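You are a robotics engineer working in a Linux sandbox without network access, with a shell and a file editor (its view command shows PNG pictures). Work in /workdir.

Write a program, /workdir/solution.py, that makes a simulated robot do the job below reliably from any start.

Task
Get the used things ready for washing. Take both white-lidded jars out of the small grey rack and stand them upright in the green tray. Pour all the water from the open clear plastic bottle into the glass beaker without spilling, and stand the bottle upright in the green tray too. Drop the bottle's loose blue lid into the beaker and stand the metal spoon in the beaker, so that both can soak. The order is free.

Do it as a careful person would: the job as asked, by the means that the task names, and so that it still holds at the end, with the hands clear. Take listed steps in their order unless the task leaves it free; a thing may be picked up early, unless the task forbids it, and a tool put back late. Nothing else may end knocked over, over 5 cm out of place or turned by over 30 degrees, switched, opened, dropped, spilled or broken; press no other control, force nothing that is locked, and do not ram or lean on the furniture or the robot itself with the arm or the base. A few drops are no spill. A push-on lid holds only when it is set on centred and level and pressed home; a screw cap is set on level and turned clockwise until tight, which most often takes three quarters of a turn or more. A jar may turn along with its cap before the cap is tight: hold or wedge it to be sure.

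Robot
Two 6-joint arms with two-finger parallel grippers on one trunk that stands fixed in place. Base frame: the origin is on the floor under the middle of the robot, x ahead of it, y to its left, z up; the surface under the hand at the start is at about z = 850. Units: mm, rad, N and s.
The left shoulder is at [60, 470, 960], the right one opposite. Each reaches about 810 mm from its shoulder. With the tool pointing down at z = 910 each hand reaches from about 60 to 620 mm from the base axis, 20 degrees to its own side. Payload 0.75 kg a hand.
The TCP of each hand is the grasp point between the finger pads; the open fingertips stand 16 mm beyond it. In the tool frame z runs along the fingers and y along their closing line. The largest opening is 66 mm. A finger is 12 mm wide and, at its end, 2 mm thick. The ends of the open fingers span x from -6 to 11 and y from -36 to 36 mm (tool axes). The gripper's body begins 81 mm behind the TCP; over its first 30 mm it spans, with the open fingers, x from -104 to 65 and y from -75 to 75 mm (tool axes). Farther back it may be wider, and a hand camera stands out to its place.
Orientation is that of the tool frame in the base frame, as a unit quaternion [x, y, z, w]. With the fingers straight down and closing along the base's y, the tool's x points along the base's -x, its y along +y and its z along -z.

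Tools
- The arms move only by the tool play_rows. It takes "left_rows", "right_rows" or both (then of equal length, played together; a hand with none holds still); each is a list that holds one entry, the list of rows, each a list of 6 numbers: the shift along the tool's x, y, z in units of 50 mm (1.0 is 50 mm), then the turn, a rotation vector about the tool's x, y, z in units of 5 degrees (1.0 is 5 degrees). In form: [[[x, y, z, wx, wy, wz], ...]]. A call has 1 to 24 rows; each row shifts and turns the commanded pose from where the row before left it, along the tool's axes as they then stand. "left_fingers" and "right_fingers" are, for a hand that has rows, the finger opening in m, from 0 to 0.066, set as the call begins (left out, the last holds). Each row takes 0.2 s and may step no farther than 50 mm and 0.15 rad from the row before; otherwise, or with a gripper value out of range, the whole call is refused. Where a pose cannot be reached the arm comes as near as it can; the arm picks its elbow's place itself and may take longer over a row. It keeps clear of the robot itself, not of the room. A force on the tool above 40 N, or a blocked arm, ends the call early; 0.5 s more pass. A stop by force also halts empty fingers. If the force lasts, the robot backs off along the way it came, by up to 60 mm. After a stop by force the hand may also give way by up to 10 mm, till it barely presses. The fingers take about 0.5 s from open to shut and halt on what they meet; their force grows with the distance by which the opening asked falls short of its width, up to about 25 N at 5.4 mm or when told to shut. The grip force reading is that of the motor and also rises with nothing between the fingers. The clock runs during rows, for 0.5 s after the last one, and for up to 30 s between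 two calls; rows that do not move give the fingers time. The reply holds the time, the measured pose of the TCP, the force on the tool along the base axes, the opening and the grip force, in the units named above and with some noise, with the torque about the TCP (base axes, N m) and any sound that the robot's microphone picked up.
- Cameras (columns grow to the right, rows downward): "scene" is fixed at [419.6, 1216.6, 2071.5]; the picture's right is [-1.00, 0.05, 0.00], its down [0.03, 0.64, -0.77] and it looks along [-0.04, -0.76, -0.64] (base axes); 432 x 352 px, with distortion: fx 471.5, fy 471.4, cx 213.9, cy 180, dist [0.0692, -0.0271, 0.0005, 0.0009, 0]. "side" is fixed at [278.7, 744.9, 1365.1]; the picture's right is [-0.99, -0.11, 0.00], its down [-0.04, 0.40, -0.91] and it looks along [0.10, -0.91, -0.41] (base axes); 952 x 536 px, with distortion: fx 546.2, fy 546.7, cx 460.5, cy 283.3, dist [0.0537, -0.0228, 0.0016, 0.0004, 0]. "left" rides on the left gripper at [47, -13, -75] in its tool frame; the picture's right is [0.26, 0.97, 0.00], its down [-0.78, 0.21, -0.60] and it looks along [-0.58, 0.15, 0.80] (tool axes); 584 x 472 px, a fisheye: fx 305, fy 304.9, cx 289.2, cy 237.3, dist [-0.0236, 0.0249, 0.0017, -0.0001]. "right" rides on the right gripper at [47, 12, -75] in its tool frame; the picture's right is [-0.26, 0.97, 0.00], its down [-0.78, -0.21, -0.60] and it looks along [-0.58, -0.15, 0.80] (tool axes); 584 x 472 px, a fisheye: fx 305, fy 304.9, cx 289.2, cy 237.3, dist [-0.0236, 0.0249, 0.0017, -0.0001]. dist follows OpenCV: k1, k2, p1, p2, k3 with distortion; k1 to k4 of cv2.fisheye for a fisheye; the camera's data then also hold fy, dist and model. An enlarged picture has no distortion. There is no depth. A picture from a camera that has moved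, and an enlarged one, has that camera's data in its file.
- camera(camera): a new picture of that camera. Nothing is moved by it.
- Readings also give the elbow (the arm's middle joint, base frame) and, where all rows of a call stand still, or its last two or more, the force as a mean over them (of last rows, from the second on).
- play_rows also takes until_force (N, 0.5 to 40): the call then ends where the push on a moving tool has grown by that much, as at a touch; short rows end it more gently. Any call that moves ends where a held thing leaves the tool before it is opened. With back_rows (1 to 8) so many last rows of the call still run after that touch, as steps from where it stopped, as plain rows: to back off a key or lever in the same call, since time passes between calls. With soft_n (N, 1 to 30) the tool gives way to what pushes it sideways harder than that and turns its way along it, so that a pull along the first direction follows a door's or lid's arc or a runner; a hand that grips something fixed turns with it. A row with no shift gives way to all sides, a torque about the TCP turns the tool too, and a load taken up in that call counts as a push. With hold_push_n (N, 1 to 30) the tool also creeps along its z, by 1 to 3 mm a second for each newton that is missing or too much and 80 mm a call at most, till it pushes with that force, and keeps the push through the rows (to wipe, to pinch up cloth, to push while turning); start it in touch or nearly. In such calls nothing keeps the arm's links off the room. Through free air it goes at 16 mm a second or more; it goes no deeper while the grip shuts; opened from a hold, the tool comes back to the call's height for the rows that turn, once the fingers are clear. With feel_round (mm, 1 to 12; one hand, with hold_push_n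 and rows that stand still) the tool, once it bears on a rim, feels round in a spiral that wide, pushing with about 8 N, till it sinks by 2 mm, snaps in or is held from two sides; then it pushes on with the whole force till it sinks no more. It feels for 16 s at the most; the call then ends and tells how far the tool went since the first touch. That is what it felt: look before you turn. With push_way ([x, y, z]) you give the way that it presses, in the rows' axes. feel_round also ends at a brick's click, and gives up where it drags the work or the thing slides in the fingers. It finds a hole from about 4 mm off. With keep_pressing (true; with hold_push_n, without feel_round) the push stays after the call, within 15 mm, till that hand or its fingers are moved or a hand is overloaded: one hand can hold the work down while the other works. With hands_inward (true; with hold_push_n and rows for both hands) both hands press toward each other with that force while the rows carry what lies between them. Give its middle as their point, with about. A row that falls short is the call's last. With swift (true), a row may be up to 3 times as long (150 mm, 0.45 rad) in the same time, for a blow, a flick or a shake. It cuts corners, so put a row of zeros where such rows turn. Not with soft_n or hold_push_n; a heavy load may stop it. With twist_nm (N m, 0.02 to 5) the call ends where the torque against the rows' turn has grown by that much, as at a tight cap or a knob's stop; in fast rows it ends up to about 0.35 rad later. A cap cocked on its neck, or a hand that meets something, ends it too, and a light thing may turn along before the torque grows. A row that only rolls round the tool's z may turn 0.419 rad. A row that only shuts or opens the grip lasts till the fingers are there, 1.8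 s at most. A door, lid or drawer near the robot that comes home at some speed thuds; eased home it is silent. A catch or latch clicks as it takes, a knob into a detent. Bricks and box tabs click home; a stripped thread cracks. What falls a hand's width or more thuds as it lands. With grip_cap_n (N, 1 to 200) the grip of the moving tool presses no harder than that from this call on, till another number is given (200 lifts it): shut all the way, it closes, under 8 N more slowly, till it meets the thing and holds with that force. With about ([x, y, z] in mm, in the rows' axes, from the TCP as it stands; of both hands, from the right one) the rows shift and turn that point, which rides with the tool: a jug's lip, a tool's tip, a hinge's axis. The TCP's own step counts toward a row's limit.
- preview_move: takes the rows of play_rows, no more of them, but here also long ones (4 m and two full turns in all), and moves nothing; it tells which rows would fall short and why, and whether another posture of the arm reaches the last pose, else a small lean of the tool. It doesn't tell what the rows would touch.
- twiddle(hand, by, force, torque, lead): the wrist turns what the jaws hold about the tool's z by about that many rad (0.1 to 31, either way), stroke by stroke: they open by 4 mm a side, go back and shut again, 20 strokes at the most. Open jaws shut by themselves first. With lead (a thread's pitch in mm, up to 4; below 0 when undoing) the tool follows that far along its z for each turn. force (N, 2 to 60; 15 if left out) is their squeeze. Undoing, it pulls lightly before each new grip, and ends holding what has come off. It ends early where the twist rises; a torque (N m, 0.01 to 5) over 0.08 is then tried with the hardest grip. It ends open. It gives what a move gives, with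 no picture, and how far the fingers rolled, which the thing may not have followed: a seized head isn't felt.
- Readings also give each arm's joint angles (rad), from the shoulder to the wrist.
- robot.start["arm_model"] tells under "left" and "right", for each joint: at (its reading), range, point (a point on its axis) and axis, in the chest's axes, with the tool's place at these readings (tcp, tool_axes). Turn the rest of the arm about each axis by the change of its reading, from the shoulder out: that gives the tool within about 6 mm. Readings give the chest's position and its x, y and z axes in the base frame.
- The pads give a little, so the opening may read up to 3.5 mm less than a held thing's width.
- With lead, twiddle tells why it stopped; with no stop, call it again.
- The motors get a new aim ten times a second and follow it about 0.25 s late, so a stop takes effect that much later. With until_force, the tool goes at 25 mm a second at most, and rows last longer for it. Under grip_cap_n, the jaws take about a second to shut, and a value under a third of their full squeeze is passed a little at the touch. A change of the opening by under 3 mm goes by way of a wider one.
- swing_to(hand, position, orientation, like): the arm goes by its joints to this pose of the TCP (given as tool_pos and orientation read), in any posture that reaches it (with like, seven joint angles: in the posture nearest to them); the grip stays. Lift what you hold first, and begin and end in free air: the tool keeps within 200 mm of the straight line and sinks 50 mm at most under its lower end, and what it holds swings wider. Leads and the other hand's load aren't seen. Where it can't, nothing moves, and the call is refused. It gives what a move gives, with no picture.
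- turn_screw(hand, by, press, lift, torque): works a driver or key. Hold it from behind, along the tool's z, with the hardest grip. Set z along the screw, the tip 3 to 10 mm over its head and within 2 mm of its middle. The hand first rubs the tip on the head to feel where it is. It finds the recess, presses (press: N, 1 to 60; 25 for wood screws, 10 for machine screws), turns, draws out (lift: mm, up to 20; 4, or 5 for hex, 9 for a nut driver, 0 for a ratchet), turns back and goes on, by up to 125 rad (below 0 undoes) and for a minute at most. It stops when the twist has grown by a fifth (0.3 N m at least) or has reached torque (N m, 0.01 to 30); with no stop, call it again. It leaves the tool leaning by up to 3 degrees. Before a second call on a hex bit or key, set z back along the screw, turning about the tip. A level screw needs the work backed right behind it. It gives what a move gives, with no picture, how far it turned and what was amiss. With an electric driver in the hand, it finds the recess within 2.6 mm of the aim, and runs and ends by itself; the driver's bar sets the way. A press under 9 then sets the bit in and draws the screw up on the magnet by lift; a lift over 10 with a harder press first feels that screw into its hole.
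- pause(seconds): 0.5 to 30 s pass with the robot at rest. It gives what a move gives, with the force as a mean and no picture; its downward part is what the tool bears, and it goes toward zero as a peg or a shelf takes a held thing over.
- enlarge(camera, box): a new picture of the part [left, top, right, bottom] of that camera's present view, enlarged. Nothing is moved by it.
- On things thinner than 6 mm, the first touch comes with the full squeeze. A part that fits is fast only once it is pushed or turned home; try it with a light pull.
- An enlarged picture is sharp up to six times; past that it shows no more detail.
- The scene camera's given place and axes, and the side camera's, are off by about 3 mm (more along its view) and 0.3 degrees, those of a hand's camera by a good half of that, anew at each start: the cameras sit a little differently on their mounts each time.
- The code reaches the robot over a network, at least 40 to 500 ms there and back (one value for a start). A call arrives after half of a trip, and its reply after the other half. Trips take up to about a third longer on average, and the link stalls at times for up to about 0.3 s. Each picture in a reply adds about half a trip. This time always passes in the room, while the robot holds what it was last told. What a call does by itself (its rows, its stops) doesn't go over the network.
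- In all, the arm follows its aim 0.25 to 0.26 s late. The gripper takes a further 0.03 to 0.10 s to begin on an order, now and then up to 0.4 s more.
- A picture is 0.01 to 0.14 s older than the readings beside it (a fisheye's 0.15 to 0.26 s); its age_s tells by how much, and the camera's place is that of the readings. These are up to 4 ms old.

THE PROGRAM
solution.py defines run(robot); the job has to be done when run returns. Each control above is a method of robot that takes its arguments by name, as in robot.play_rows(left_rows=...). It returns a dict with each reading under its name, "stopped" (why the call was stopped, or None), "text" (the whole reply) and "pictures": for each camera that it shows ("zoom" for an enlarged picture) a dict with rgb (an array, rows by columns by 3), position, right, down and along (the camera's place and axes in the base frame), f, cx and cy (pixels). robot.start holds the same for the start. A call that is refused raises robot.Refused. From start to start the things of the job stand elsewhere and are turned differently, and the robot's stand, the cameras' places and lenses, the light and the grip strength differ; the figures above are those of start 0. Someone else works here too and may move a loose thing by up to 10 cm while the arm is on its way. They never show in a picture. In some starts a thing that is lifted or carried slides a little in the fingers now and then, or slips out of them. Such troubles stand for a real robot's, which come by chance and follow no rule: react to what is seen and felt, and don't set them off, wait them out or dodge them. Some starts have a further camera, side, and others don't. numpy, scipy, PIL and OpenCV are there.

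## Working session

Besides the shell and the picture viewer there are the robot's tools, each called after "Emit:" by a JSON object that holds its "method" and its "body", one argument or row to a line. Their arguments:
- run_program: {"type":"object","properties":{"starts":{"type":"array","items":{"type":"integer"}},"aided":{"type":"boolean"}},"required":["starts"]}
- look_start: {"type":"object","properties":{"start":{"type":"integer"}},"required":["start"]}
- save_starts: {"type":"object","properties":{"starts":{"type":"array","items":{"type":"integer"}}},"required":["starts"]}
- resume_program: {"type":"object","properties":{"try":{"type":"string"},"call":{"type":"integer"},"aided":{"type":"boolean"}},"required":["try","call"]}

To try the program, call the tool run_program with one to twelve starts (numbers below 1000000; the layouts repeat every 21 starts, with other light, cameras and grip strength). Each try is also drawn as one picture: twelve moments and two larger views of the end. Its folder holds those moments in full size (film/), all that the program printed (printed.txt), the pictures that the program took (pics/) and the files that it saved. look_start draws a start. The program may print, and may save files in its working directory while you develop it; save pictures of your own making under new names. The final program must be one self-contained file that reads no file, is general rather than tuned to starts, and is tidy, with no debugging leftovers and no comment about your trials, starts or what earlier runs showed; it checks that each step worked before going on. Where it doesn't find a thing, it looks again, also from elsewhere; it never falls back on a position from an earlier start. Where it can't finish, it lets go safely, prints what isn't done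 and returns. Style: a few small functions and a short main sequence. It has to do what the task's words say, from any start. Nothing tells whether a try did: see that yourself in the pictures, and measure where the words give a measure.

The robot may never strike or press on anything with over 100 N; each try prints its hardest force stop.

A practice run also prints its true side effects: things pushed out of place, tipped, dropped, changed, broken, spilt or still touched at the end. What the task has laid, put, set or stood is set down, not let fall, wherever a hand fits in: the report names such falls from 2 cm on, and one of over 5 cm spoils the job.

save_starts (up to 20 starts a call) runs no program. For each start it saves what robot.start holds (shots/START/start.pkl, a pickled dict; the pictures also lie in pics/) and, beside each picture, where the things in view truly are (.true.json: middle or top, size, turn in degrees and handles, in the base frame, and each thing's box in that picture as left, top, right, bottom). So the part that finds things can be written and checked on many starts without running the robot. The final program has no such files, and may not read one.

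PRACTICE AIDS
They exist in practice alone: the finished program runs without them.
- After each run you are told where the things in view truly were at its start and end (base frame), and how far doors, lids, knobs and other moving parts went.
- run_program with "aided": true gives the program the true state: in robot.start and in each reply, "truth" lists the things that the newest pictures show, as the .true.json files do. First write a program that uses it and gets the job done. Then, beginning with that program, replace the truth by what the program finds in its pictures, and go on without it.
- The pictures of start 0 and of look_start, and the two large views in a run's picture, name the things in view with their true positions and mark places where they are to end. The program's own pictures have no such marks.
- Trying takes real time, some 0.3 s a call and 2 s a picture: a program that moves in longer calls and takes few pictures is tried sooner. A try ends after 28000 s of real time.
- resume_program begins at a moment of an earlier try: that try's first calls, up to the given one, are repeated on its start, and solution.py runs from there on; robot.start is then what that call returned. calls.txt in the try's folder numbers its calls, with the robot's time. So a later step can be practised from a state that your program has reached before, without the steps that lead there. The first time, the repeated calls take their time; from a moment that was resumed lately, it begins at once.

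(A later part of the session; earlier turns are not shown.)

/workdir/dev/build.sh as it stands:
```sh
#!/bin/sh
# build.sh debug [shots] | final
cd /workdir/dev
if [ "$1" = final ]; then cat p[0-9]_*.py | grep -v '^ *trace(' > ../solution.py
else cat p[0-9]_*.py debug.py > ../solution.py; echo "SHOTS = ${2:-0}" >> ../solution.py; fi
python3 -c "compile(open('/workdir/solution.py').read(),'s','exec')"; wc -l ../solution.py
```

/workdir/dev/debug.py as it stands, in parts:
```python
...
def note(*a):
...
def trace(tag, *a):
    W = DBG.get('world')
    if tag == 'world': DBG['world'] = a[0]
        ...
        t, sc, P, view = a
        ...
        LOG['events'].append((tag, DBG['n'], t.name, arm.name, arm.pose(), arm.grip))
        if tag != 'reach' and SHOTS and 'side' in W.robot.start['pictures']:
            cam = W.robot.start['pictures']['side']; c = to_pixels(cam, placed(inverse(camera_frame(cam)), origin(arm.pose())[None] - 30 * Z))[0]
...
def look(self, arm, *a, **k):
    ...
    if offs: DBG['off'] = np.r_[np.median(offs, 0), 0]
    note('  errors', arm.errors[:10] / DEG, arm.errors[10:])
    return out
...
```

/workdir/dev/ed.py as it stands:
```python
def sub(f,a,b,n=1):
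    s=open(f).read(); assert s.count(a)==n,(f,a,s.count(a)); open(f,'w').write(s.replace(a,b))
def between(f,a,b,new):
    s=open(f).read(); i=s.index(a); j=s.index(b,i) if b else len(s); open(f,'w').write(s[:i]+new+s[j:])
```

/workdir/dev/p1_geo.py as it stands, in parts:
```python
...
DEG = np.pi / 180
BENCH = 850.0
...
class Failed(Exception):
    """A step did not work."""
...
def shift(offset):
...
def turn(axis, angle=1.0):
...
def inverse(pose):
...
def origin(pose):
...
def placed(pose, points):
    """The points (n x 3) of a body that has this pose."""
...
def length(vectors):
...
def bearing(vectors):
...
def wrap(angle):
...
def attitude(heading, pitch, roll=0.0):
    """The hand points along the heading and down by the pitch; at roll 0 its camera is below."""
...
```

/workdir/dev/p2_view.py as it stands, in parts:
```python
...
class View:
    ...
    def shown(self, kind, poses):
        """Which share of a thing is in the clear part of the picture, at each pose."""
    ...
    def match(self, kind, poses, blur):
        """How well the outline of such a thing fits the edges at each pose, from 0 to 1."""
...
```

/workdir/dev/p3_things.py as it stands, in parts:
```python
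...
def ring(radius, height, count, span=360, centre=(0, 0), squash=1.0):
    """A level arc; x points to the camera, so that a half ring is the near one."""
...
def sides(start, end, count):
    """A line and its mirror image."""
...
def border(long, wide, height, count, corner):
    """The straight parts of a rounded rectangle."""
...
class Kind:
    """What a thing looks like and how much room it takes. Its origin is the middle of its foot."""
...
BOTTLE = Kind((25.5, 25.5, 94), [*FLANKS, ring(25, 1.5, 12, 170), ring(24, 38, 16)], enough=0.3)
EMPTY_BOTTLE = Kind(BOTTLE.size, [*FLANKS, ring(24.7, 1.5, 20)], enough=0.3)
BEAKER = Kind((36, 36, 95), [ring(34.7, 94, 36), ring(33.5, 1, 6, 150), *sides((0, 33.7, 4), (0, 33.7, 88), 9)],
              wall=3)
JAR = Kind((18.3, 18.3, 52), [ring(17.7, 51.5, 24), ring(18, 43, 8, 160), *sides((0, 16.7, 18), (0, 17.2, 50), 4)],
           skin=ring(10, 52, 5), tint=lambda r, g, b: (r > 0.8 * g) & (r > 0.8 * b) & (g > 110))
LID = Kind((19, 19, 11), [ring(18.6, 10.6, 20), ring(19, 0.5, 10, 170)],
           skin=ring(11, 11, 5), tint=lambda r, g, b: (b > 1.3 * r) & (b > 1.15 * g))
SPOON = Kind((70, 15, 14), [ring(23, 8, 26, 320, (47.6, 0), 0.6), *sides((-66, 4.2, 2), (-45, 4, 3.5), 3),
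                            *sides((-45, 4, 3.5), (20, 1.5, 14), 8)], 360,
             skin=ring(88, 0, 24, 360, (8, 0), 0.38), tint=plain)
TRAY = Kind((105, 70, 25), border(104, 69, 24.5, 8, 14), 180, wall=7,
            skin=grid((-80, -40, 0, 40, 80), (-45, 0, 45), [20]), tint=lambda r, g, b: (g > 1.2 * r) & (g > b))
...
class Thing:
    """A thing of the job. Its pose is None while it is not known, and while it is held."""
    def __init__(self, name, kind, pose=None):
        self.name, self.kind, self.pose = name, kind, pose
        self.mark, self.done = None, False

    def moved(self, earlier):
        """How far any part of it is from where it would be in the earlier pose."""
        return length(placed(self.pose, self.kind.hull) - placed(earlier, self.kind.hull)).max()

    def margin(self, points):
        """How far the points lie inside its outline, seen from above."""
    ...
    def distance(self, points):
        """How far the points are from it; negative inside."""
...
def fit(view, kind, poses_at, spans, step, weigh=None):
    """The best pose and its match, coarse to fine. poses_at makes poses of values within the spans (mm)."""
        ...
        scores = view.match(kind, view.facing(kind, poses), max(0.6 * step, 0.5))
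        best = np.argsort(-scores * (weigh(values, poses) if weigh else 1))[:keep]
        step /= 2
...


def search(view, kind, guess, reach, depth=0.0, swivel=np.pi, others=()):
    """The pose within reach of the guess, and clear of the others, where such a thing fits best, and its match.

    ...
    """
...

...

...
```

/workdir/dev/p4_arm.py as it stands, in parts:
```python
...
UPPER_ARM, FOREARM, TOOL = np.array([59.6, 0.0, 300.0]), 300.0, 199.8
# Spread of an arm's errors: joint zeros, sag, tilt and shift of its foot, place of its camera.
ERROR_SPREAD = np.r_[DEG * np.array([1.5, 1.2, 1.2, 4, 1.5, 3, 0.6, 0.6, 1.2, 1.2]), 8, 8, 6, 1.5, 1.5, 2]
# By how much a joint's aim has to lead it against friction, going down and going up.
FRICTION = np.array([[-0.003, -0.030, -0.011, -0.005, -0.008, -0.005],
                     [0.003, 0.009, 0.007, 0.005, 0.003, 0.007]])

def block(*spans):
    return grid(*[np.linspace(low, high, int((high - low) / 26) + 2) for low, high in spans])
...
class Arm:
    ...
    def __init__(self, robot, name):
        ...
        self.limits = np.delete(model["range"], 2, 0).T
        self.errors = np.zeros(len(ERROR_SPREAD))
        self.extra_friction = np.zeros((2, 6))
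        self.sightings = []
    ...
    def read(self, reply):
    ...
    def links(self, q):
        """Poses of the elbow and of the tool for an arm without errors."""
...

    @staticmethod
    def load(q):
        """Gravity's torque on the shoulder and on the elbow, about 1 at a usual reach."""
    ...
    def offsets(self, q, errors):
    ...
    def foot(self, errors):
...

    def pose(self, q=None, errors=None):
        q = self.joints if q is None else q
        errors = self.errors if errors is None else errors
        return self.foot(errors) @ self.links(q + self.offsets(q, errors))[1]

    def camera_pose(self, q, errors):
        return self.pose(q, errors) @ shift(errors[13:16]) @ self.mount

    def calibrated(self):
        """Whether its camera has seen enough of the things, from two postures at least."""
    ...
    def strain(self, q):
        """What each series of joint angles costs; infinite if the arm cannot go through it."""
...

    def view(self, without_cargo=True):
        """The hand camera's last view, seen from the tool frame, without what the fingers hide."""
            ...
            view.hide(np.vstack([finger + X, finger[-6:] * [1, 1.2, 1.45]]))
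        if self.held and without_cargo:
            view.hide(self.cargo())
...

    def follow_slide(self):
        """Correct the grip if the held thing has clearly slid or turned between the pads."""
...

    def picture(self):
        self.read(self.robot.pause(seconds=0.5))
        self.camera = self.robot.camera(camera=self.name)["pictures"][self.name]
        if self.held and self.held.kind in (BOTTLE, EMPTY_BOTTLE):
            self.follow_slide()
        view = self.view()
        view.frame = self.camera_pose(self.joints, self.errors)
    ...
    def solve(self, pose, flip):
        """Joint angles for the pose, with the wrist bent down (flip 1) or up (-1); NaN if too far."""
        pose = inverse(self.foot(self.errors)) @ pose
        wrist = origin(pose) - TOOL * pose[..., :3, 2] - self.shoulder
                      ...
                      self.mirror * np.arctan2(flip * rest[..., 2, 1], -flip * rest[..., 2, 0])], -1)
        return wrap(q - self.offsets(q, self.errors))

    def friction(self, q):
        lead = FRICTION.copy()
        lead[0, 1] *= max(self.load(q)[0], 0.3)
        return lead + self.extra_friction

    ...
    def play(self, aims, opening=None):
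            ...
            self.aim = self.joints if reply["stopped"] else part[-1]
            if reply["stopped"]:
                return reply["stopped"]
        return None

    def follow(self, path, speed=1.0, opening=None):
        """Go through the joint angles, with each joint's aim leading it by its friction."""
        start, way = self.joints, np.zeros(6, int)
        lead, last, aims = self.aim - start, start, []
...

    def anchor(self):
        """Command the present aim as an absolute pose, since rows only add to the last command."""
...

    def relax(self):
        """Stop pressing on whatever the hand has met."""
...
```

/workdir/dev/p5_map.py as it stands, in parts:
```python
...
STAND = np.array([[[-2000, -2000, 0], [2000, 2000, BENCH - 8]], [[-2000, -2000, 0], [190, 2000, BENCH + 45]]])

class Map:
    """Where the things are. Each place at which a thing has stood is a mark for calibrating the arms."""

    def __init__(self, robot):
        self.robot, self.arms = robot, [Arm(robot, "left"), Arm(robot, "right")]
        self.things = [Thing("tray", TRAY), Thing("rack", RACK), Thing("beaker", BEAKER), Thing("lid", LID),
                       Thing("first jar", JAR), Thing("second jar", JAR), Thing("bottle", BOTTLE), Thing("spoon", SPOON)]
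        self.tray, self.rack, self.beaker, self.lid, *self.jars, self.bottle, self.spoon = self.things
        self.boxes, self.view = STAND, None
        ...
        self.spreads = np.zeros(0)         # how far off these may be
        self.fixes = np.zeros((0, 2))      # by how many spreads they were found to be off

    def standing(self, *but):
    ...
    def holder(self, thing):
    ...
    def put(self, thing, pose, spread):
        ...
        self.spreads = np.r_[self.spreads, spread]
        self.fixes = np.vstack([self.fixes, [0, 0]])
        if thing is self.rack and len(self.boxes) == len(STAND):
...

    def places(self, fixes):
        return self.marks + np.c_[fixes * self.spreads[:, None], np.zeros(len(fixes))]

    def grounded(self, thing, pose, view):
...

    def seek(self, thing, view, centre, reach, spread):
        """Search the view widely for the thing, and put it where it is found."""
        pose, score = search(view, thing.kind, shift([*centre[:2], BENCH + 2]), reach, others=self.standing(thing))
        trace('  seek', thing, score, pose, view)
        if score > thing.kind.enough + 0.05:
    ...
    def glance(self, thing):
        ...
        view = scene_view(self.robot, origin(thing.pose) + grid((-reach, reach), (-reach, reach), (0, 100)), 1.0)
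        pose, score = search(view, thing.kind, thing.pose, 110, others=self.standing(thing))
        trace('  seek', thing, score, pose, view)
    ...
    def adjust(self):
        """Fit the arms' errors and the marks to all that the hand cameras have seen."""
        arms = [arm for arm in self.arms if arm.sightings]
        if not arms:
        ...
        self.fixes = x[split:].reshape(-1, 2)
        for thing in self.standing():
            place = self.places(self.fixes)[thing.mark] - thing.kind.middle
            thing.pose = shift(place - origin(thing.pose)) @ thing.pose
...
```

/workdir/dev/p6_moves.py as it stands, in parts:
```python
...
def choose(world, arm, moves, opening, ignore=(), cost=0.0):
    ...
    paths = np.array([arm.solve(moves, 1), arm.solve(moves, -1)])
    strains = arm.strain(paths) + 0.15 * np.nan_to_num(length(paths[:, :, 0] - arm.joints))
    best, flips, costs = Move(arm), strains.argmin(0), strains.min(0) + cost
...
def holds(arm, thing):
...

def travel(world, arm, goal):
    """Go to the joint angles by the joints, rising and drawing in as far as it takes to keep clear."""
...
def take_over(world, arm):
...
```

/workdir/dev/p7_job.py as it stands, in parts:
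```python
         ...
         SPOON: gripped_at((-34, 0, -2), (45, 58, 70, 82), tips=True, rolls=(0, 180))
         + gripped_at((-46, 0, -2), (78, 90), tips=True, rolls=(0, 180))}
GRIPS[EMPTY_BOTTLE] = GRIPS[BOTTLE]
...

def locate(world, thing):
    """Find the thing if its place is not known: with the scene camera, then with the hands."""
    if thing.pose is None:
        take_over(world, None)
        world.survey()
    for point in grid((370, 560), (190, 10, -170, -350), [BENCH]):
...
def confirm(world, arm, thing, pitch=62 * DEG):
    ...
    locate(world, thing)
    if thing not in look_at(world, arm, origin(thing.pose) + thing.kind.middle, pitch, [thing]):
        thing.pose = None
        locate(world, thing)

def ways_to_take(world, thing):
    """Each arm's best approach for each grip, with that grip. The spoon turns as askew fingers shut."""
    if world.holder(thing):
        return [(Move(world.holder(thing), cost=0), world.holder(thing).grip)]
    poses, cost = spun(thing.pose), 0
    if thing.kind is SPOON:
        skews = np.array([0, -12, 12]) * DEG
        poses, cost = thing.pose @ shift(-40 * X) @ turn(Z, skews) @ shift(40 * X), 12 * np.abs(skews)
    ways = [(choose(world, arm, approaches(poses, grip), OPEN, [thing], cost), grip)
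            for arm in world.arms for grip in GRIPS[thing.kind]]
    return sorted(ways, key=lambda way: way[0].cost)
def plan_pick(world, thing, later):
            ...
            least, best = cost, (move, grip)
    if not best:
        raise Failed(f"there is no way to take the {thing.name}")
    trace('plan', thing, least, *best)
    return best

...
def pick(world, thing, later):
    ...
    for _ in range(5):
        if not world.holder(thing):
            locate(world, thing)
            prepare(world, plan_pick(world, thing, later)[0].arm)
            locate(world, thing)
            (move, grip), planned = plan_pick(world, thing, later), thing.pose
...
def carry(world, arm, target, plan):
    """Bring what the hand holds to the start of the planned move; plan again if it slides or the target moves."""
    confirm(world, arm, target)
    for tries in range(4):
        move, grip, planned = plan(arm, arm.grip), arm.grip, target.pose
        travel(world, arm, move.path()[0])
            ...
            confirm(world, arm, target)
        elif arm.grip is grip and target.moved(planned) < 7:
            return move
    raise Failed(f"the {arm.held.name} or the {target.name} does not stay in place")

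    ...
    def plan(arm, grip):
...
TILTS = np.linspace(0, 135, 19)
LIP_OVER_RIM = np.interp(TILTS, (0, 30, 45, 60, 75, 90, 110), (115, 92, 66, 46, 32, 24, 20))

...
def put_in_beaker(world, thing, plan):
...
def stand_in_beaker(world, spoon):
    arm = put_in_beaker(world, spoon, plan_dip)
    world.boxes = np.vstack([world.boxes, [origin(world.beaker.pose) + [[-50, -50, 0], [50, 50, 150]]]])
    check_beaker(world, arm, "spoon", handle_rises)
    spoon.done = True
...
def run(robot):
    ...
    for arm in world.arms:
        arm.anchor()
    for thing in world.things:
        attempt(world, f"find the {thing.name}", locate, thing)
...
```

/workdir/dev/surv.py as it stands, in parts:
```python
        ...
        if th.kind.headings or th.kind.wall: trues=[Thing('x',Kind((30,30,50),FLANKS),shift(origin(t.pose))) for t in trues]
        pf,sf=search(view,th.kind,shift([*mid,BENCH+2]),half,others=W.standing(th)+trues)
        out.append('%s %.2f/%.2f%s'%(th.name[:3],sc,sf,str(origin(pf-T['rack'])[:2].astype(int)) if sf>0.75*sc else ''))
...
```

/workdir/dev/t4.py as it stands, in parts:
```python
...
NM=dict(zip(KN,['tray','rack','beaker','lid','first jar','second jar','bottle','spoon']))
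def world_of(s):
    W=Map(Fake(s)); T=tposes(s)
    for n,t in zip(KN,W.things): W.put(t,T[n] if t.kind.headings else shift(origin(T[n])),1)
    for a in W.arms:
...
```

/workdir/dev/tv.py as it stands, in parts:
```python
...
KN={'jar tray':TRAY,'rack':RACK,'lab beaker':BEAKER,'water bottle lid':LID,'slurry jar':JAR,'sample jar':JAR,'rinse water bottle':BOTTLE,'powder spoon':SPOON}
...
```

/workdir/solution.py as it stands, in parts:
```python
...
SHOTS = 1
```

View /workdir/dev/out.png

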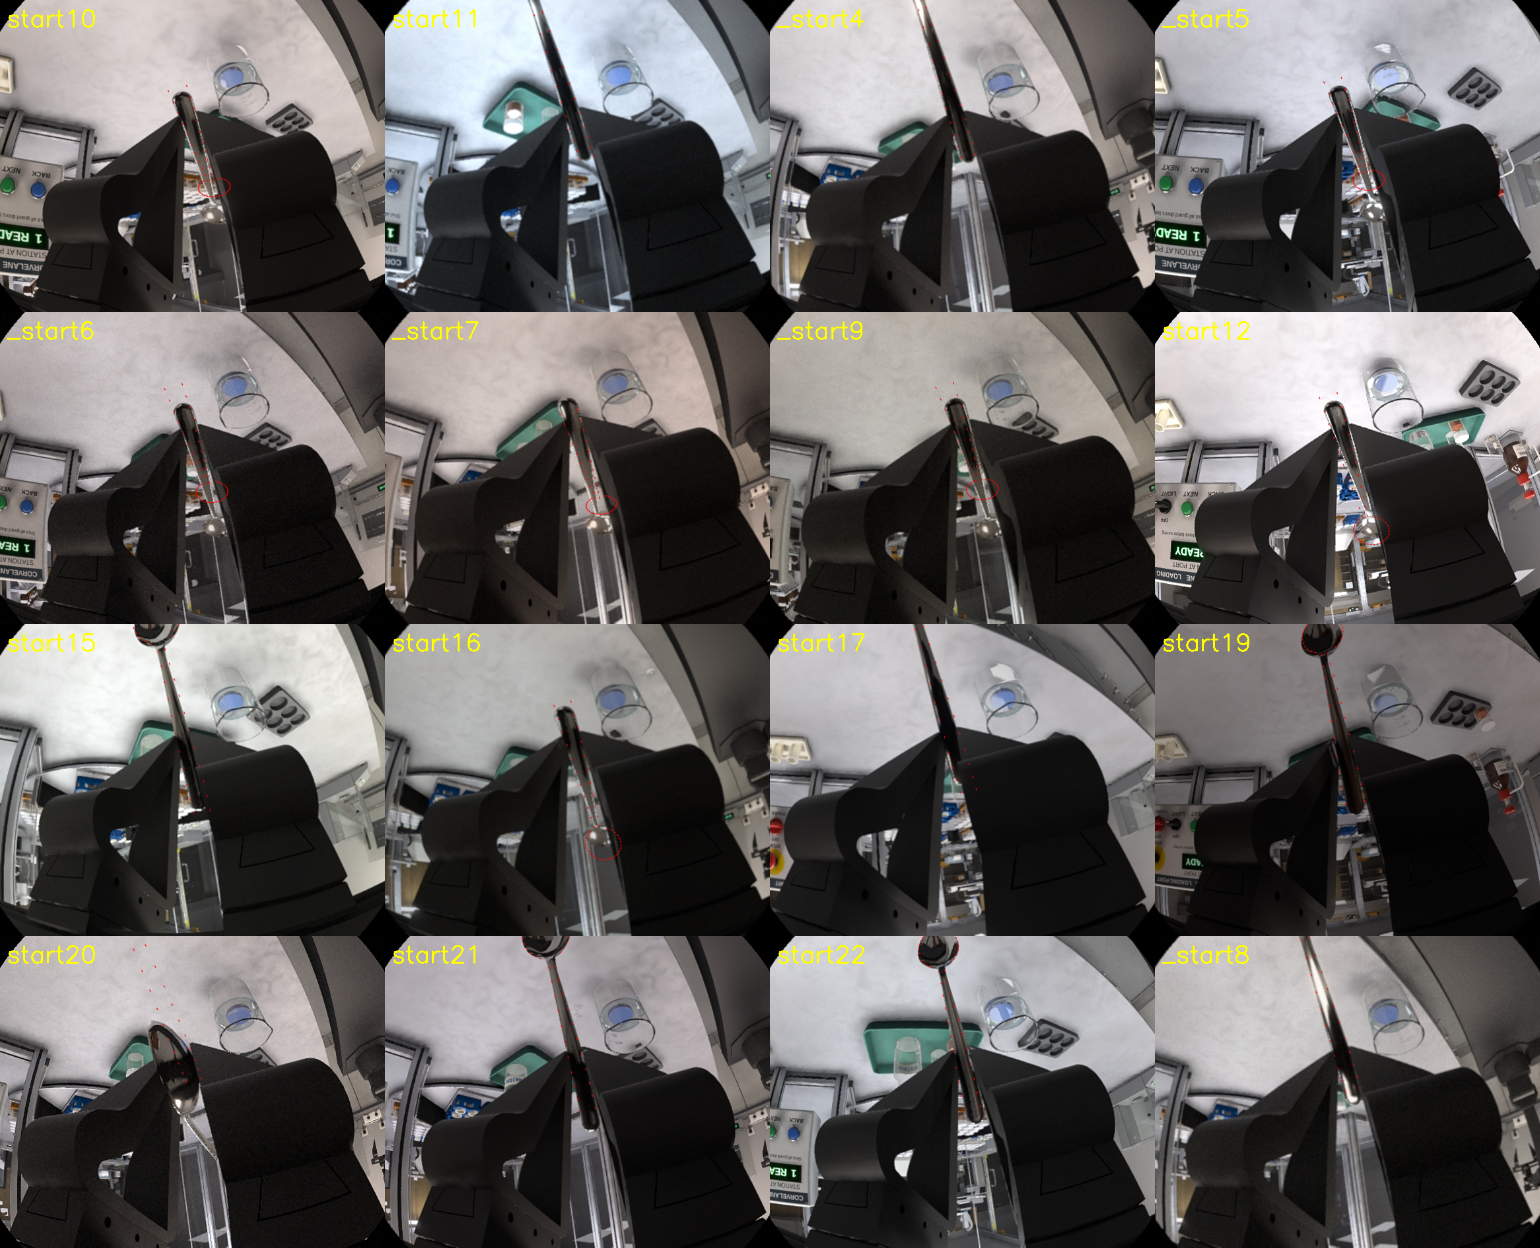

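```bash
cd /workdir/dev && python3 - <<'E'
from ed import *
f='p4_arm.py'
between(f,"# Spread of an arm's errors","# By how much a joint","")
sub(f,"def block(*spans):",'''def error_modes(side):
    """How an arm's errors (joint zeros, shift of its foot, place of its camera) come from unknowns of spread 1.

    Each arm has twelve, and both share two more, since the scene camera sees the whole bench a little shifted.
    """
    own = np.diag(np.r_[DEG * np.array([0.2, 0.15, 0.15, 3, 1.3, 2.5]), 2, 2, 0.8, 1.8, 1.8, 1.8])
    own[[0, 7, 6], [3, 3, 4]] = -0.93 * DEG, 2.55 * side, 4.9
    return np.hstack([own * (side > 0), own * (side < 0), 8 * np.eye(12)[:, 6:8]])


def block(*spans):''')
sub(f,"""        self.errors = np.zeros(len(ERROR_SPREAD))
""","""        self.limits[1, 2] = 2.8            # bent further, the elbow brings the hand against the shoulder
        self.modes = error_modes(np.sign(self.shoulder[1]))
        self.errors = np.zeros(len(self.modes))
""")
between(f,"    @staticmethod\n    def load","    def calibrated",'''    def pose(self, q=None, errors=None):
        q = self.joints if q is None else q
        errors = self.errors if errors is None else errors
        return shift(errors[6:9]) @ self.links(q + errors[:6])[1]

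    def camera_pose(self, q, errors):
        return self.pose(q, errors) @ shift(errors[9:]) @ self.mount

''')
sub(f,"def view(self, without_cargo=True):","def view(self):")
sub(f,"if self.held and without_cargo:","if self.held:")
between(f,"    def follow_slide","    def picture","")
sub(f,"""        if self.held and self.held.kind in (BOTTLE, EMPTY_BOTTLE):
            self.follow_slide()
""","")
sub(f,"pose = inverse(self.foot(self.errors)) @ pose","pose = shift(-self.errors[6:9]) @ pose")
sub(f,"return wrap(q - self.offsets(q, self.errors))","return wrap(q - self.errors[:6])")
sub(f,"""        lead = FRICTION.copy()
        lead[0, 1] *= max(self.load(q)[0], 0.3)
""","""        \"\"\"The leads for going down and up; the shoulder lifts the harder the farther the arm is out.\"\"\"
        lead, forearm = FRICTION.copy(), q[1] + q[2]
        reach = 0.86 * np.sin(q[1] + 0.2) + 0.6 * np.sin(forearm) + 0.14 * np.sin(forearm + q[4] * np.cos(q[3]))
        lead[0, 1] *= max(reach, 0.3)
""")
sub(f,"""            if reply["stopped"]:
                return reply["stopped"]
        return None
""","""            if reply["stopped"]:
                return reply["stopped"]
            if "out of reach" in reply["text"] or np.abs(self.aim - self.joints).max() > 0.15:
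                self.aim = self.joints
                return self.swing(self.aim) or "it fell short"
        return None
""")
between(f,"    def anchor","    def relax",'''    def swing(self, q):
        """Command the joint angles outright, whereas rows only add to the last command."""
        tool = self.links(q)[1]
        reply = self.robot.swing_to(hand=self.name, position=origin(tool).tolist(), like=np.insert(q, 2, 0).tolist(),
                                    orientation=Rotation.from_matrix(tool[:3, :3]).as_quat().tolist())
        self.read(reply)
        self.aim = self.joints if reply["stopped"] else q
        return reply["stopped"]

''')
f='p3_things.py'
sub(f,"border(104, 69, 24.5, 8, 14), 180, wall=7,","[*border(104, 69, 24.5, 8, 14), *border(101, 66, 2, 4, 14)], 180, wall=7,")
sub(f,"        self.mark, self.done = None, False\n","""        self.mark, self.done = None, False
        self.doubts = np.zeros((0, 3))     # places where it seemed to be, but was not found

    def doubt(self):
        self.doubts, self.pose = np.vstack([self.doubts, origin(self.pose)]), None
""")
between(f,"def search(","","""def search(view, kind, guess, reach, depth=0.0, swivel=np.pi, weigh=None):
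    \"\"\"The pose within reach of the guess where such a thing fits best, and its match.

    It is looked for at the guess's height or, with a depth, that far along the line of sight too.
    \"\"\"
    sight = origin(guess - view.frame) + kind.middle
    axes = attitude(bearing(sight), -np.arcsin(sight[2] / length(sight)))[:3, :3].T * [[1], [1], [3]] if depth else np.eye(3)
    lever = kind.size[0] / 1.6
    return fit(view, kind, lambda v: shift(v[:, :3] @ axes) @ guess @ turn(Z, v[:, 3] / lever),
               [*np.broadcast_to(reach, 2), depth / 3, min(swivel, kind.headings * DEG / 2) * lever],
               np.clip(np.max(reach) / 6, 2.0, 5.0 if kind.headings else 3.0), weigh)


""")
sub(f,"(weigh(values, poses) if weigh else 1)","(weigh(poses) if weigh else 1)")
f='p5_map.py'
sub(f,"""Thing("lid", LID),
                       Thing("first jar", JAR), Thing("second jar", JAR), Thing("bottle", BOTTLE), Thing("spoon", SPOON)]
        self.tray, self.rack, self.beaker, self.lid, *self.jars, self.bottle, self.spoon = self.things""",
"""Thing("lid", LID),
                       Thing("bottle", BOTTLE), Thing("first jar", JAR), Thing("second jar", JAR), Thing("spoon", SPOON)]
        self.tray, self.rack, self.beaker, self.lid, self.bottle, *self.jars, self.spoon = self.things""")
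sub(f,"""        self.fixes = np.zeros((0, 2))      # by how many spreads they were found to be off
""","""        self.unknowns = np.zeros(SHARED)   # of the arms' errors, and by how many spreads each mark is off
""")
sub(f,"self.fixes = np.vstack([self.fixes, [0, 0]])","self.unknowns = np.r_[self.unknowns, 0, 0]")
sub(f,"""    def places(self, fixes):
        return self.marks + np.c_[fixes * self.spreads[:, None], np.zeros(len(fixes))]
""","""    def places(self, unknowns):
        return self.marks + self.spreads[:, None] * unknowns[SHARED:].reshape(-1, 2) @ [X, Y]
""")
sub(f,"\n\n\nclass Map:","\nSHARED = error_modes(1).shape[1]\n\n\nclass Map:")
between(f,"    def seek","        trace('  seek'",'''    def likely(self, thing, poses):
        """How likely the thing is at each pose: not in anything else, and less so where it was not found."""
        feet = origin(poses)[:, None]
        gaps = self.gaps(feet + [thing.kind.middle, 125 * Z], thing.kind.size[1] - 8, thing)[:, len(STAND):]
        doubts = (length(feet - thing.doubts) < 25).sum(1)
        if thing.kind is JAR and thing.mark is None and self.rack.pose is not None:
            doubts += self.rack.margin(origin(poses)) < 0
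        return (gaps > 0).all(1) * 0.75 ** doubts

    def seek(self, thing, view, centre, reach, spread):
        """Search the view widely for the thing, and put it where it is found."""
        pose, score = search(view, thing.kind, shift([*centre[:2], BENCH + 2]), reach, weigh=partial(self.likely, thing))
''')
sub(f,"110, others=self.standing(thing))","110, weigh=partial(self.likely, thing))")
between(f,"        arms = [arm for arm in self.arms if arm.sightings]","        for thing in self.standing():\n            place",'''        tables = [(arm, *map(np.array, zip(*arm.sightings))) for arm in self.arms if arm.sightings]

        def misses(unknowns):
            places, out = self.places(unknowns), [unknowns]
            for arm, q, mark, seen, weight in tables:
                camera = arm.camera_pose(q, arm.modes @ unknowns[:SHARED])
                out.append(((placed(inverse(camera), places[mark, None]) - seen[:, None]) @ weight).ravel())
            return np.concatenate(out)

        self.unknowns = least_squares(misses, self.unknowns, loss="cauchy", f_scale=2, ftol=1e-3, max_nfev=20).x
        for arm in self.arms:
            arm.errors = arm.modes @ self.unknowns[:SHARED]
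''')
sub(f,"self.places(self.fixes)[thing.mark]","self.places(self.unknowns)[thing.mark]")
f='p6_moves.py'
between(f,"def go(","def travel",'''def verify(arm, stopped):
    if arm.held and not holds(arm, arm.held):
        raise Failed(f"the {arm.held.name} slipped out of the fingers")
    if stopped:
        raise Failed(f"the {arm.name} arm was stopped ({stopped})")


def go(arm, path, speed=1.0, opening=None):
    """Go through the joint angles. Rows cannot take the wrist through its straight posture, a swing can."""
    straight = np.flatnonzero(np.abs(path[:-1, 4]) < 0.18)
    if len(straight):
        verify(arm, arm.follow(path[:max(straight[0], 1)], speed, opening))
        path = path[straight[-1] + 1:]
        verify(arm, arm.swing(path[0]))
    verify(arm, arm.follow(path, speed, opening))


''')
sub(f,"        arm.anchor()\n","        arm.swing(arm.aim)\n")
sub(f,"strains = arm.strain(paths) + 0.15 * np.nan_to_num(length(paths[:, :, 0] - arm.joints))",
"""strains = (arm.strain(paths) + 0.15 * np.nan_to_num(length(paths[:, :, 0] - arm.joints))
               + 0.5 * (paths[:, :, 0, 4] * arm.joints[4] < 0))""")
f='p7_job.py'
sub(f,"        arm.anchor()\n","        arm.swing(arm.aim)\n")
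sub(f,"""[thing]):
        thing.pose = None
""","""[thing]):
        thing.doubt()
""")
sub(f,"""[thing], cost), grip)
            for arm""","""[thing], np.inf if arm.held else cost), grip)
            for arm""")
sub(f,"""    if not best:
""","""    if not best:
        if thing.pose is not None:
            thing.doubt()
""")
sub(f,"plan again if it slides or the target moves.","plan again if the target has moved.")
sub(f,"move, grip, planned = plan(arm, arm.grip), arm.grip, target.pose","move, planned = plan(arm, arm.grip), target.pose")
sub(f,"elif arm.grip is grip and target.moved(planned) < 7:","elif target.moved(planned) < 7:")
sub(f,'f"the {arm.held.name} or the {target.name} does not stay in place"','f"the {target.name} does not stay in place"')
sub(f,"(115, 92, 66, 46, 32, 24, 20)","(118, 96, 70, 50, 35, 26, 21)")
sub(f,"tips=True, rolls=(0, 180))}","tips=True, rolls=(0, 180))}")
sub('debug.py',"note('  errors', arm.errors[:10] / DEG, arm.errors[10:])","note('  errors', arm.errors[:6] / DEG, arm.errors[6:])")
sub('debug.py',"""        if tag != 'reach' and SHOTS""","""        if tag == 'reach':
            v = arm.picture(); P, sc = search(v, t.kind, t.pose, 6, swivel=8 * DEG)
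            note('  close', t.name, 'call', DBG['n'], '%.2f' % sc, 'shown %.2f' % v.shown(t.kind, t.pose)[0], origin(P - t.pose))
        if tag != 'reach' and SHOTS""")
sub('surv.py',"others=W.standing(th)+trues)","weigh=lambda P:W.likely(th,P)*np.prod([t.distance(origin(P)+th.kind.middle)>th.kind.size[1]-8 for t in trues],0))")
E
grep -n "fit(view" p*.py; (OMP_NUM_THREADS=1 python3 surv.py 010_ 011_start12 011_start13 > a.txt & OMP_NUM_THREADS=1 python3 surv.py 011_start14 011_start15 011_start16 011_start17 011_start18 011_start19 011_start2 011_start8 > b.txt; wait); cat a.txt b.txt
```

```text
p3_things.py:102:def fit(view, kind, poses_at, spans, step, weigh=None):
p3_things.py:123:    return fit(view, kind, lambda v: shift(v[:, :3] @ axes) @ guess @ turn(Z, v[:, 3] / lever),
p7_job.py:262:    surface = fit(view, WATER, lambda values: beaker @ shift(values + 42 * Z), (1, 1, 26), 2.0)[0]
p7_job.py:268:    trace('  lid', fit(view, LID, lambda values: beaker @ shift(values + 26 * Z), (14, 14, 24), 3.0)[1])
p7_job.py:269:    return fit(view, LID, lambda values: beaker @ shift(values + 26 * Z), (14, 14, 24), 3.0)[1] > 0.25
p7_job.py:276:    trace('  handle', fit(view, HANDLE, leaning, (16, 16, 35, 35), 4.0)[1])
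p7_job.py:277:    return fit(view, HANDLE, leaning, (16, 16, 35, 35), 4.0)[1] > HANDLE.enough
010_start10 tra 0.64/0.22 rac 0.57/0.25 bea 0.70/0.28 lid 0.77/0.02 bot 0.51/0.34 fir 0.67/0.27 sec 0.64/0.27 spo 0.69/0.34
010_start11 tra 0.68/0.22 rac 0.53/0.25 bea 0.77/0.41 lid 0.83/0.07 bot 0.52/0.34 fir 0.45/0.28 sec 0.62/0.28 spo 0.46/0.42[ 110 -335]
010_start4 tra 0.83/0.27 rac 0.51/0.27 bea 0.70/0.24 lid 0.84/0.06 bot 0.57/0.28 fir 0.63/0.44 sec 0.60/0.44 spo 0.61/0.42
010_start5 tra 0.53/0.19 rac 0.60/0.26 bea 0.72/0.28 lid 0.81/0.11 bot 0.55/0.41 fir 0.57/0.27 sec 0.60/0.27 spo 0.52/0.37
010_start6 tra 0.74/0.27 rac 0.60/0.29 bea 0.72/0.27 lid 0.77/0.04 bot 0.54/0.29 fir 0.67/0.29 sec 0.58/0.28 spo 0.57/0.35
010_start7 tra 0.76/0.25 rac 0.45/0.33 bea 0.73/0.25 lid 0.81/-0.00 bot 0.53/0.26 fir 0.67/0.25 sec 0.62/0.25 spo 0.63/0.35
010_start8 tra 0.62/0.23 rac 0.57/0.23 bea 0.59/0.30 lid 0.83/0.07 bot 0.62/0.34 fir 0.68/0.32 sec 0.61/0.32 spo 0.67/0.34
010_start9 tra 0.66/0.21 rac 0.57/0.24 bea 0.69/0.26 lid 0.79/0.03 bot 0.53/0.34 fir 0.62/0.28 sec 0.71/0.28 spo 0.55/0.40
011_start12 tra 0.86/0.25 rac 0.57/0.26 bea 0.77/0.25 lid 0.82/0.15 bot 0.59/0.29 fir 0.64/0.34 sec 0.67/0.34 spo 0.56/0.38
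011_start13 tra 0.79/0.27 rac 0.52/0.30 bea 0.68/0.22 lid 0.81/-0.00 bot 0.48/0.27 fir 0.68/0.25 sec 0.72/0.25 spo 0.58/0.34
011_start14 tra 0.74/0.19 rac 0.62/0.26 bea 0.77/0.25 lid 0.86/0.17 bot 0.55/0.31 fir 0.65/0.25 sec 0.67/0.25 spo 0.65/0.41
011_start15 tra 0.74/0.26 rac 0.49/0.20 bea 0.67/0.25 lid 0.79/0.11 bot 0.55/0.28 fir 0.60/0.34 sec 0.65/0.34 spo 0.62/0.37
011_start16 tra 0.64/0.25 rac 0.59/0.26 bea 0.74/0.25 lid 0.63/0.03 bot 0.54/0.28 fir 0.64/0.34 sec 0.60/0.34 spo 0.69/0.38
011_start17 tra 0.68/0.19 rac 0.51/0.28 bea 0.72/0.27 lid 0.81/0.09 bot 0.54/0.29 fir 0.67/0.26 sec 0.60/0.26 spo 0.52/0.34
011_start18 tra 0.79/0.31 rac 0.57/0.30 bea 0.76/0.27 lid 0.79/0.05 bot 0.56/0.30 fir 0.67/0.30 sec 0.63/0.25 spo 0.60/0.40
011_start19 tra 0.65/0.19 rac 0.57/0.23 bea 0.75/0.29 lid 0.84/0.13 bot 0.57/0.39 fir 0.61/0.28 sec 0.68/0.25 spo 0.65/0.42
011_start20 tra 0.66/0.23 rac 0.60/0.24 bea 0.74/0.27 lid 0.82/0.00 bot 0.51/0.35 fir 0.59/0.28 sec 0.65/0.28 spo 0.58/0.39
011_start21 tra 0.80/0.32 rac 0.53/0.31 bea 0.79/0.29 lid 0.79/0.08 bot 0.52/0.25 fir 0.60/0.28 sec 0.60/0.28 spo 0.65/0.34
011_start22 tra 0.74/0.23 rac 0.55/0.27 bea 0.72/0.31 lid 0.81/0.08 bot 0.52/0.27 fir 0.65/0.25 sec 0.56/0.25 spo 0.46/0.33
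011_start8 tra 0.62/0.23 rac 0.57/0.23 bea 0.59/0.30 lid 0.84/0.07 bot 0.62/0.34 fir 0.68/0.32 sec 0.61/0.32 spo 0.67/0.34
```

```bash
cd /workdir/dev && python3 - <<'E'
from ed import *
f='p3_things.py'
between(f,"BEAKER = Kind(","JAR = Kind(","""GLASS = [ring(34.7, 94, 36), ring(33.5, 1, 6, 150), *sides((0, 33.7, 4), (0, 33.7, 88), 9)]
BEAKER, BEAKER_WITH_SPOON = Kind((36, 36, 95), GLASS, wall=3), Kind((50, 50, 150), GLASS)
""")
f='p5_map.py'
sub(f,"""        gaps = self.gaps(feet + [thing.kind.middle, 125 * Z], thing.kind.size[1] - 8, thing)[:, len(STAND):]
""","""        allowed = self.things if thing in (self.tray, self.rack) else [thing]
        gaps = self.gaps(feet + [thing.kind.middle, 125 * Z], min(thing.kind.size[1] - 8, 20), *allowed)[:, len(STAND):]
""")
f='p7_job.py'
sub(f,"""    arm = put_in_beaker(world, spoon, plan_dip)
    world.boxes = np.vstack([world.boxes, [origin(world.beaker.pose) + [[-50, -50, 0], [50, 50, 150]]]])
""","""    if not world.holder(spoon):
        locate(world, spoon)
    world.beaker.kind = BEAKER
    arm = put_in_beaker(world, spoon, plan_dip)
    world.beaker.kind = BEAKER_WITH_SPOON
""")
sub(f,"""    if thing.pose is None:
        take_over(world, None)
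""","""    if world.holder(thing):
        return
    if thing.pose is None:
        take_over(world, None)
""")
sub(f,"""    if not world.holder(spoon):
        locate(world, spoon)
""","""    locate(world, spoon)
""")
sub(f,"""        if not world.holder(thing):
            locate(world, thing)
    spot""","""        locate(world, thing)
    spot""")
sub(f,"""    if not world.holder(thing):
        locate(world, thing)
        thing.done = world.tray.margin(origin(thing.pose)) > thing.kind.size[0]
""","""    locate(world, thing)
    thing.done = not world.holder(thing) and world.tray.margin(origin(thing.pose)) > thing.kind.size[0]
""")
sub('t4.py',"for n,t in zip(KN,W.things): W.put(t,T[n]","for n,t in zip(KN,[next(x for x in W.things if x.name==NM[n]) for n in KN]): W.put(t,T[n]")
E
sh pl.sh | cut -c1-260; ./build.sh debug 1
```

```text
0 | bot r p20 [1F spoo60] pour[2 beak14] [3 tray15][58 23] | fir l p40 [1 rack21] [1 bott18][-32  30] | sec l p52 [1 rack20] [0 tray25][  0 -30] | spo r p58 [5 stan26] [1 beak21] 6s
1 | bot r p40 [1 sw24] pour[2 beak18] [1 beak25][29  0] | fir l p40 [1 rack21] [2 beak18][-65   0] | sec l p80 [1 rack20] [INF] | spo r p58 [5 cruc28] [1 beak21] 5s
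2 | bot l p20 [5 beak20] pour[2 beak14] [3F tray16][-58   0] | fir l p66 [1 rack20] [1 bott21][ 32 -30] | sec l p52 [1 rack20] [10 bott6][32 30] | spo r p58 [5 stan53] [1 beak21] 5s
3 | bot r p20 [1F pane37] pour[2 beak14] [5 tray18][-58   0] | fir l p52 [1 rack20] [2 tray15][ 32 -30] | sec l p66 [1 rack20] [1 tray25][32 30] | spo r p78 [5 pane52] [1 beak23] 6s
4 | bot r p40 [1 beak47] pour[2 beak18] [1 tray20][58  0] | fir l p40 [1 rack21] [2 bott17][-32  30] | sec l p52 [1 rack20] [1 tray23][-32 -30] | spo r p90 [8 beak19] [2 beak18] 5s
5 | bot r p20 [2F pane21] pour[2 beak14] [5 pane14][58 23] | fir l p40 [1 rack21] [1 bott20][-32  30] | sec l p52 [1 rack20] [1 tray24][  0 -30] | spo r p78 [5 stan73] [1 pane23] 5s
6 | bot r p40 [1 tray35] pour[2 beak18] [1 tray20][58  0] | fir l p40 [1 rack21] [2 bott18][-32  30] | sec l p52 [1 rack20] [1 tray23][-32 -30] | spo r p78 [5 stan40] [1 beak24] 5s
7 | bot r p40 [1 beak26] pour[2 beak18] [1 tray19][58  0] | fir l p52 [1 rack20] [2 tray13][-65  30] | sec r p52 [1 rack20] [1 tray24][-32 -30] | spo r p45 [5 cruc27] [1 beak24] 6s
8 | bot r p20 [1 beak25] pour[2 beak14] [3 tray18][-58   0] | fir l p40 [1 rack21] [2 tray16][ 32 -30] | sec l p66 [1 rack20] [2 tray25][32 30] | spo r p78 [5 beak66] [1 beak23] 6s
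9 | bot l p20 [1 beak24] pour[3 beak14] [3 tray15][58 23] | fir l p66 [1 rack20] [1 tray23][  0 -30] | sec l p66 [1 rack20] [0 tray24][-65   0] | spo r p78 [5 stan39] [1 beak24] 7s
10 | bot r p40 [1 beak32] pour[2 beak18] [1 tray21][58  0] | fir l p52 [1 rack20] [3 tray11][-65  30] | sec l p52 [1 rack20] [1 tray23][-32 -30] | spo r p78 [5 stan23] [1 beak24] 6s
11 | bot r p40 [1 tray19] pour[2 beak18] [1 tray21][-58   0] | fir r p52 [3 seco16] [2 tray17][32 30] | sec r p66 [1 rack20] [1 bott24][ 32 -30] | spo r p90 [9 cruc8] [2 beak18] 7s
12 | bot r p40 [1 pane26] pour[2 beak18] [INF] | fir l p52 [1 rack20] [0 tray29][32  0] | sec l p66 [1 rack20] [0 firs29][-32   0] | spo r p78 [5 stan31] [1 beak24] 6s
13 | bot r p40 [1 pane25] pour[2 beak18] [2 tray14][-58   0] | fir l p40 [1 rack21] [3 tray12][ 65 -30] | sec l p52 [1 rack20] [2 tray19][32 30] | spo r p45 [5 stan36] [1 beak24] 5s
14 | bot r p20 [1F spoo21] pour[2 beak14] [4 tray19][-58   0] | fir l p40 [1 rack21] [2 tray17][ 32 -30] | sec l p52 [1 rack20] [1 tray24][32 30] | spo r p78 [5 stan74] [1 beak24] 5s
15 | bot r p20 [1 beak33] pour[3 beak14] [4 tray18][ 58 -23] | fir l p52 [1 rack20] [2 tray12][-65  30] | sec l p66 [1 rack20] [1 tray19][-32 -30] | spo r p58 [5 pane32] [1 beak21] 5s
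16 | bot r p40 [1 sw25] pour[2 beak18] [3 tray11][58  0] | fir l p40 [1 rack21] [2 tray18][-32  30] | sec l p52 [1 rack20] [1 tray22][-32 -30] | spo r p78 [5 stan44] [1 beak24] 5s
17 | bot r p40 [1 pane31] pour[2 beak18] [4 tray12][-29  23] | fir l p28 [1 rack23] [3 tray14][ 32 -30] | sec r p52 [2 rack20] [2 tray13][65 30] | spo r p78 [5 sw23] [1 beak23] 4s
18 | bot r p20 [1 pane38] pour[2 beak14] [2 tray17][ 58 -23] | fir l p40 [1 rack21] [2 tray15][-32  30] | sec l p52 [1 rack20] [1 tray23][-32 -30] | spo r p58 [5 cruc26] [1 beak21] 5s
19 | bot r p40 [1 tray26] pour[2 beak18] [1 tray24][-29   0] | fir l p40 [1 rack21] [1 tray20][65  0] | sec l p80 [1 rack20] [INF] | spo r p45 [5 cruc33] [1 beak24] 5s
20 | bot r p40 [1 tray36] pour[2 beak18] [1 tray17][ 0 23] | fir l p52 [1 rack20] [2 tray22][-65   0] | sec r p52 [1 rack20] [2 tray18][65  0] | spo r p90 [5 beak25] [2 beak18] 7s
1301 ../solution.py
```

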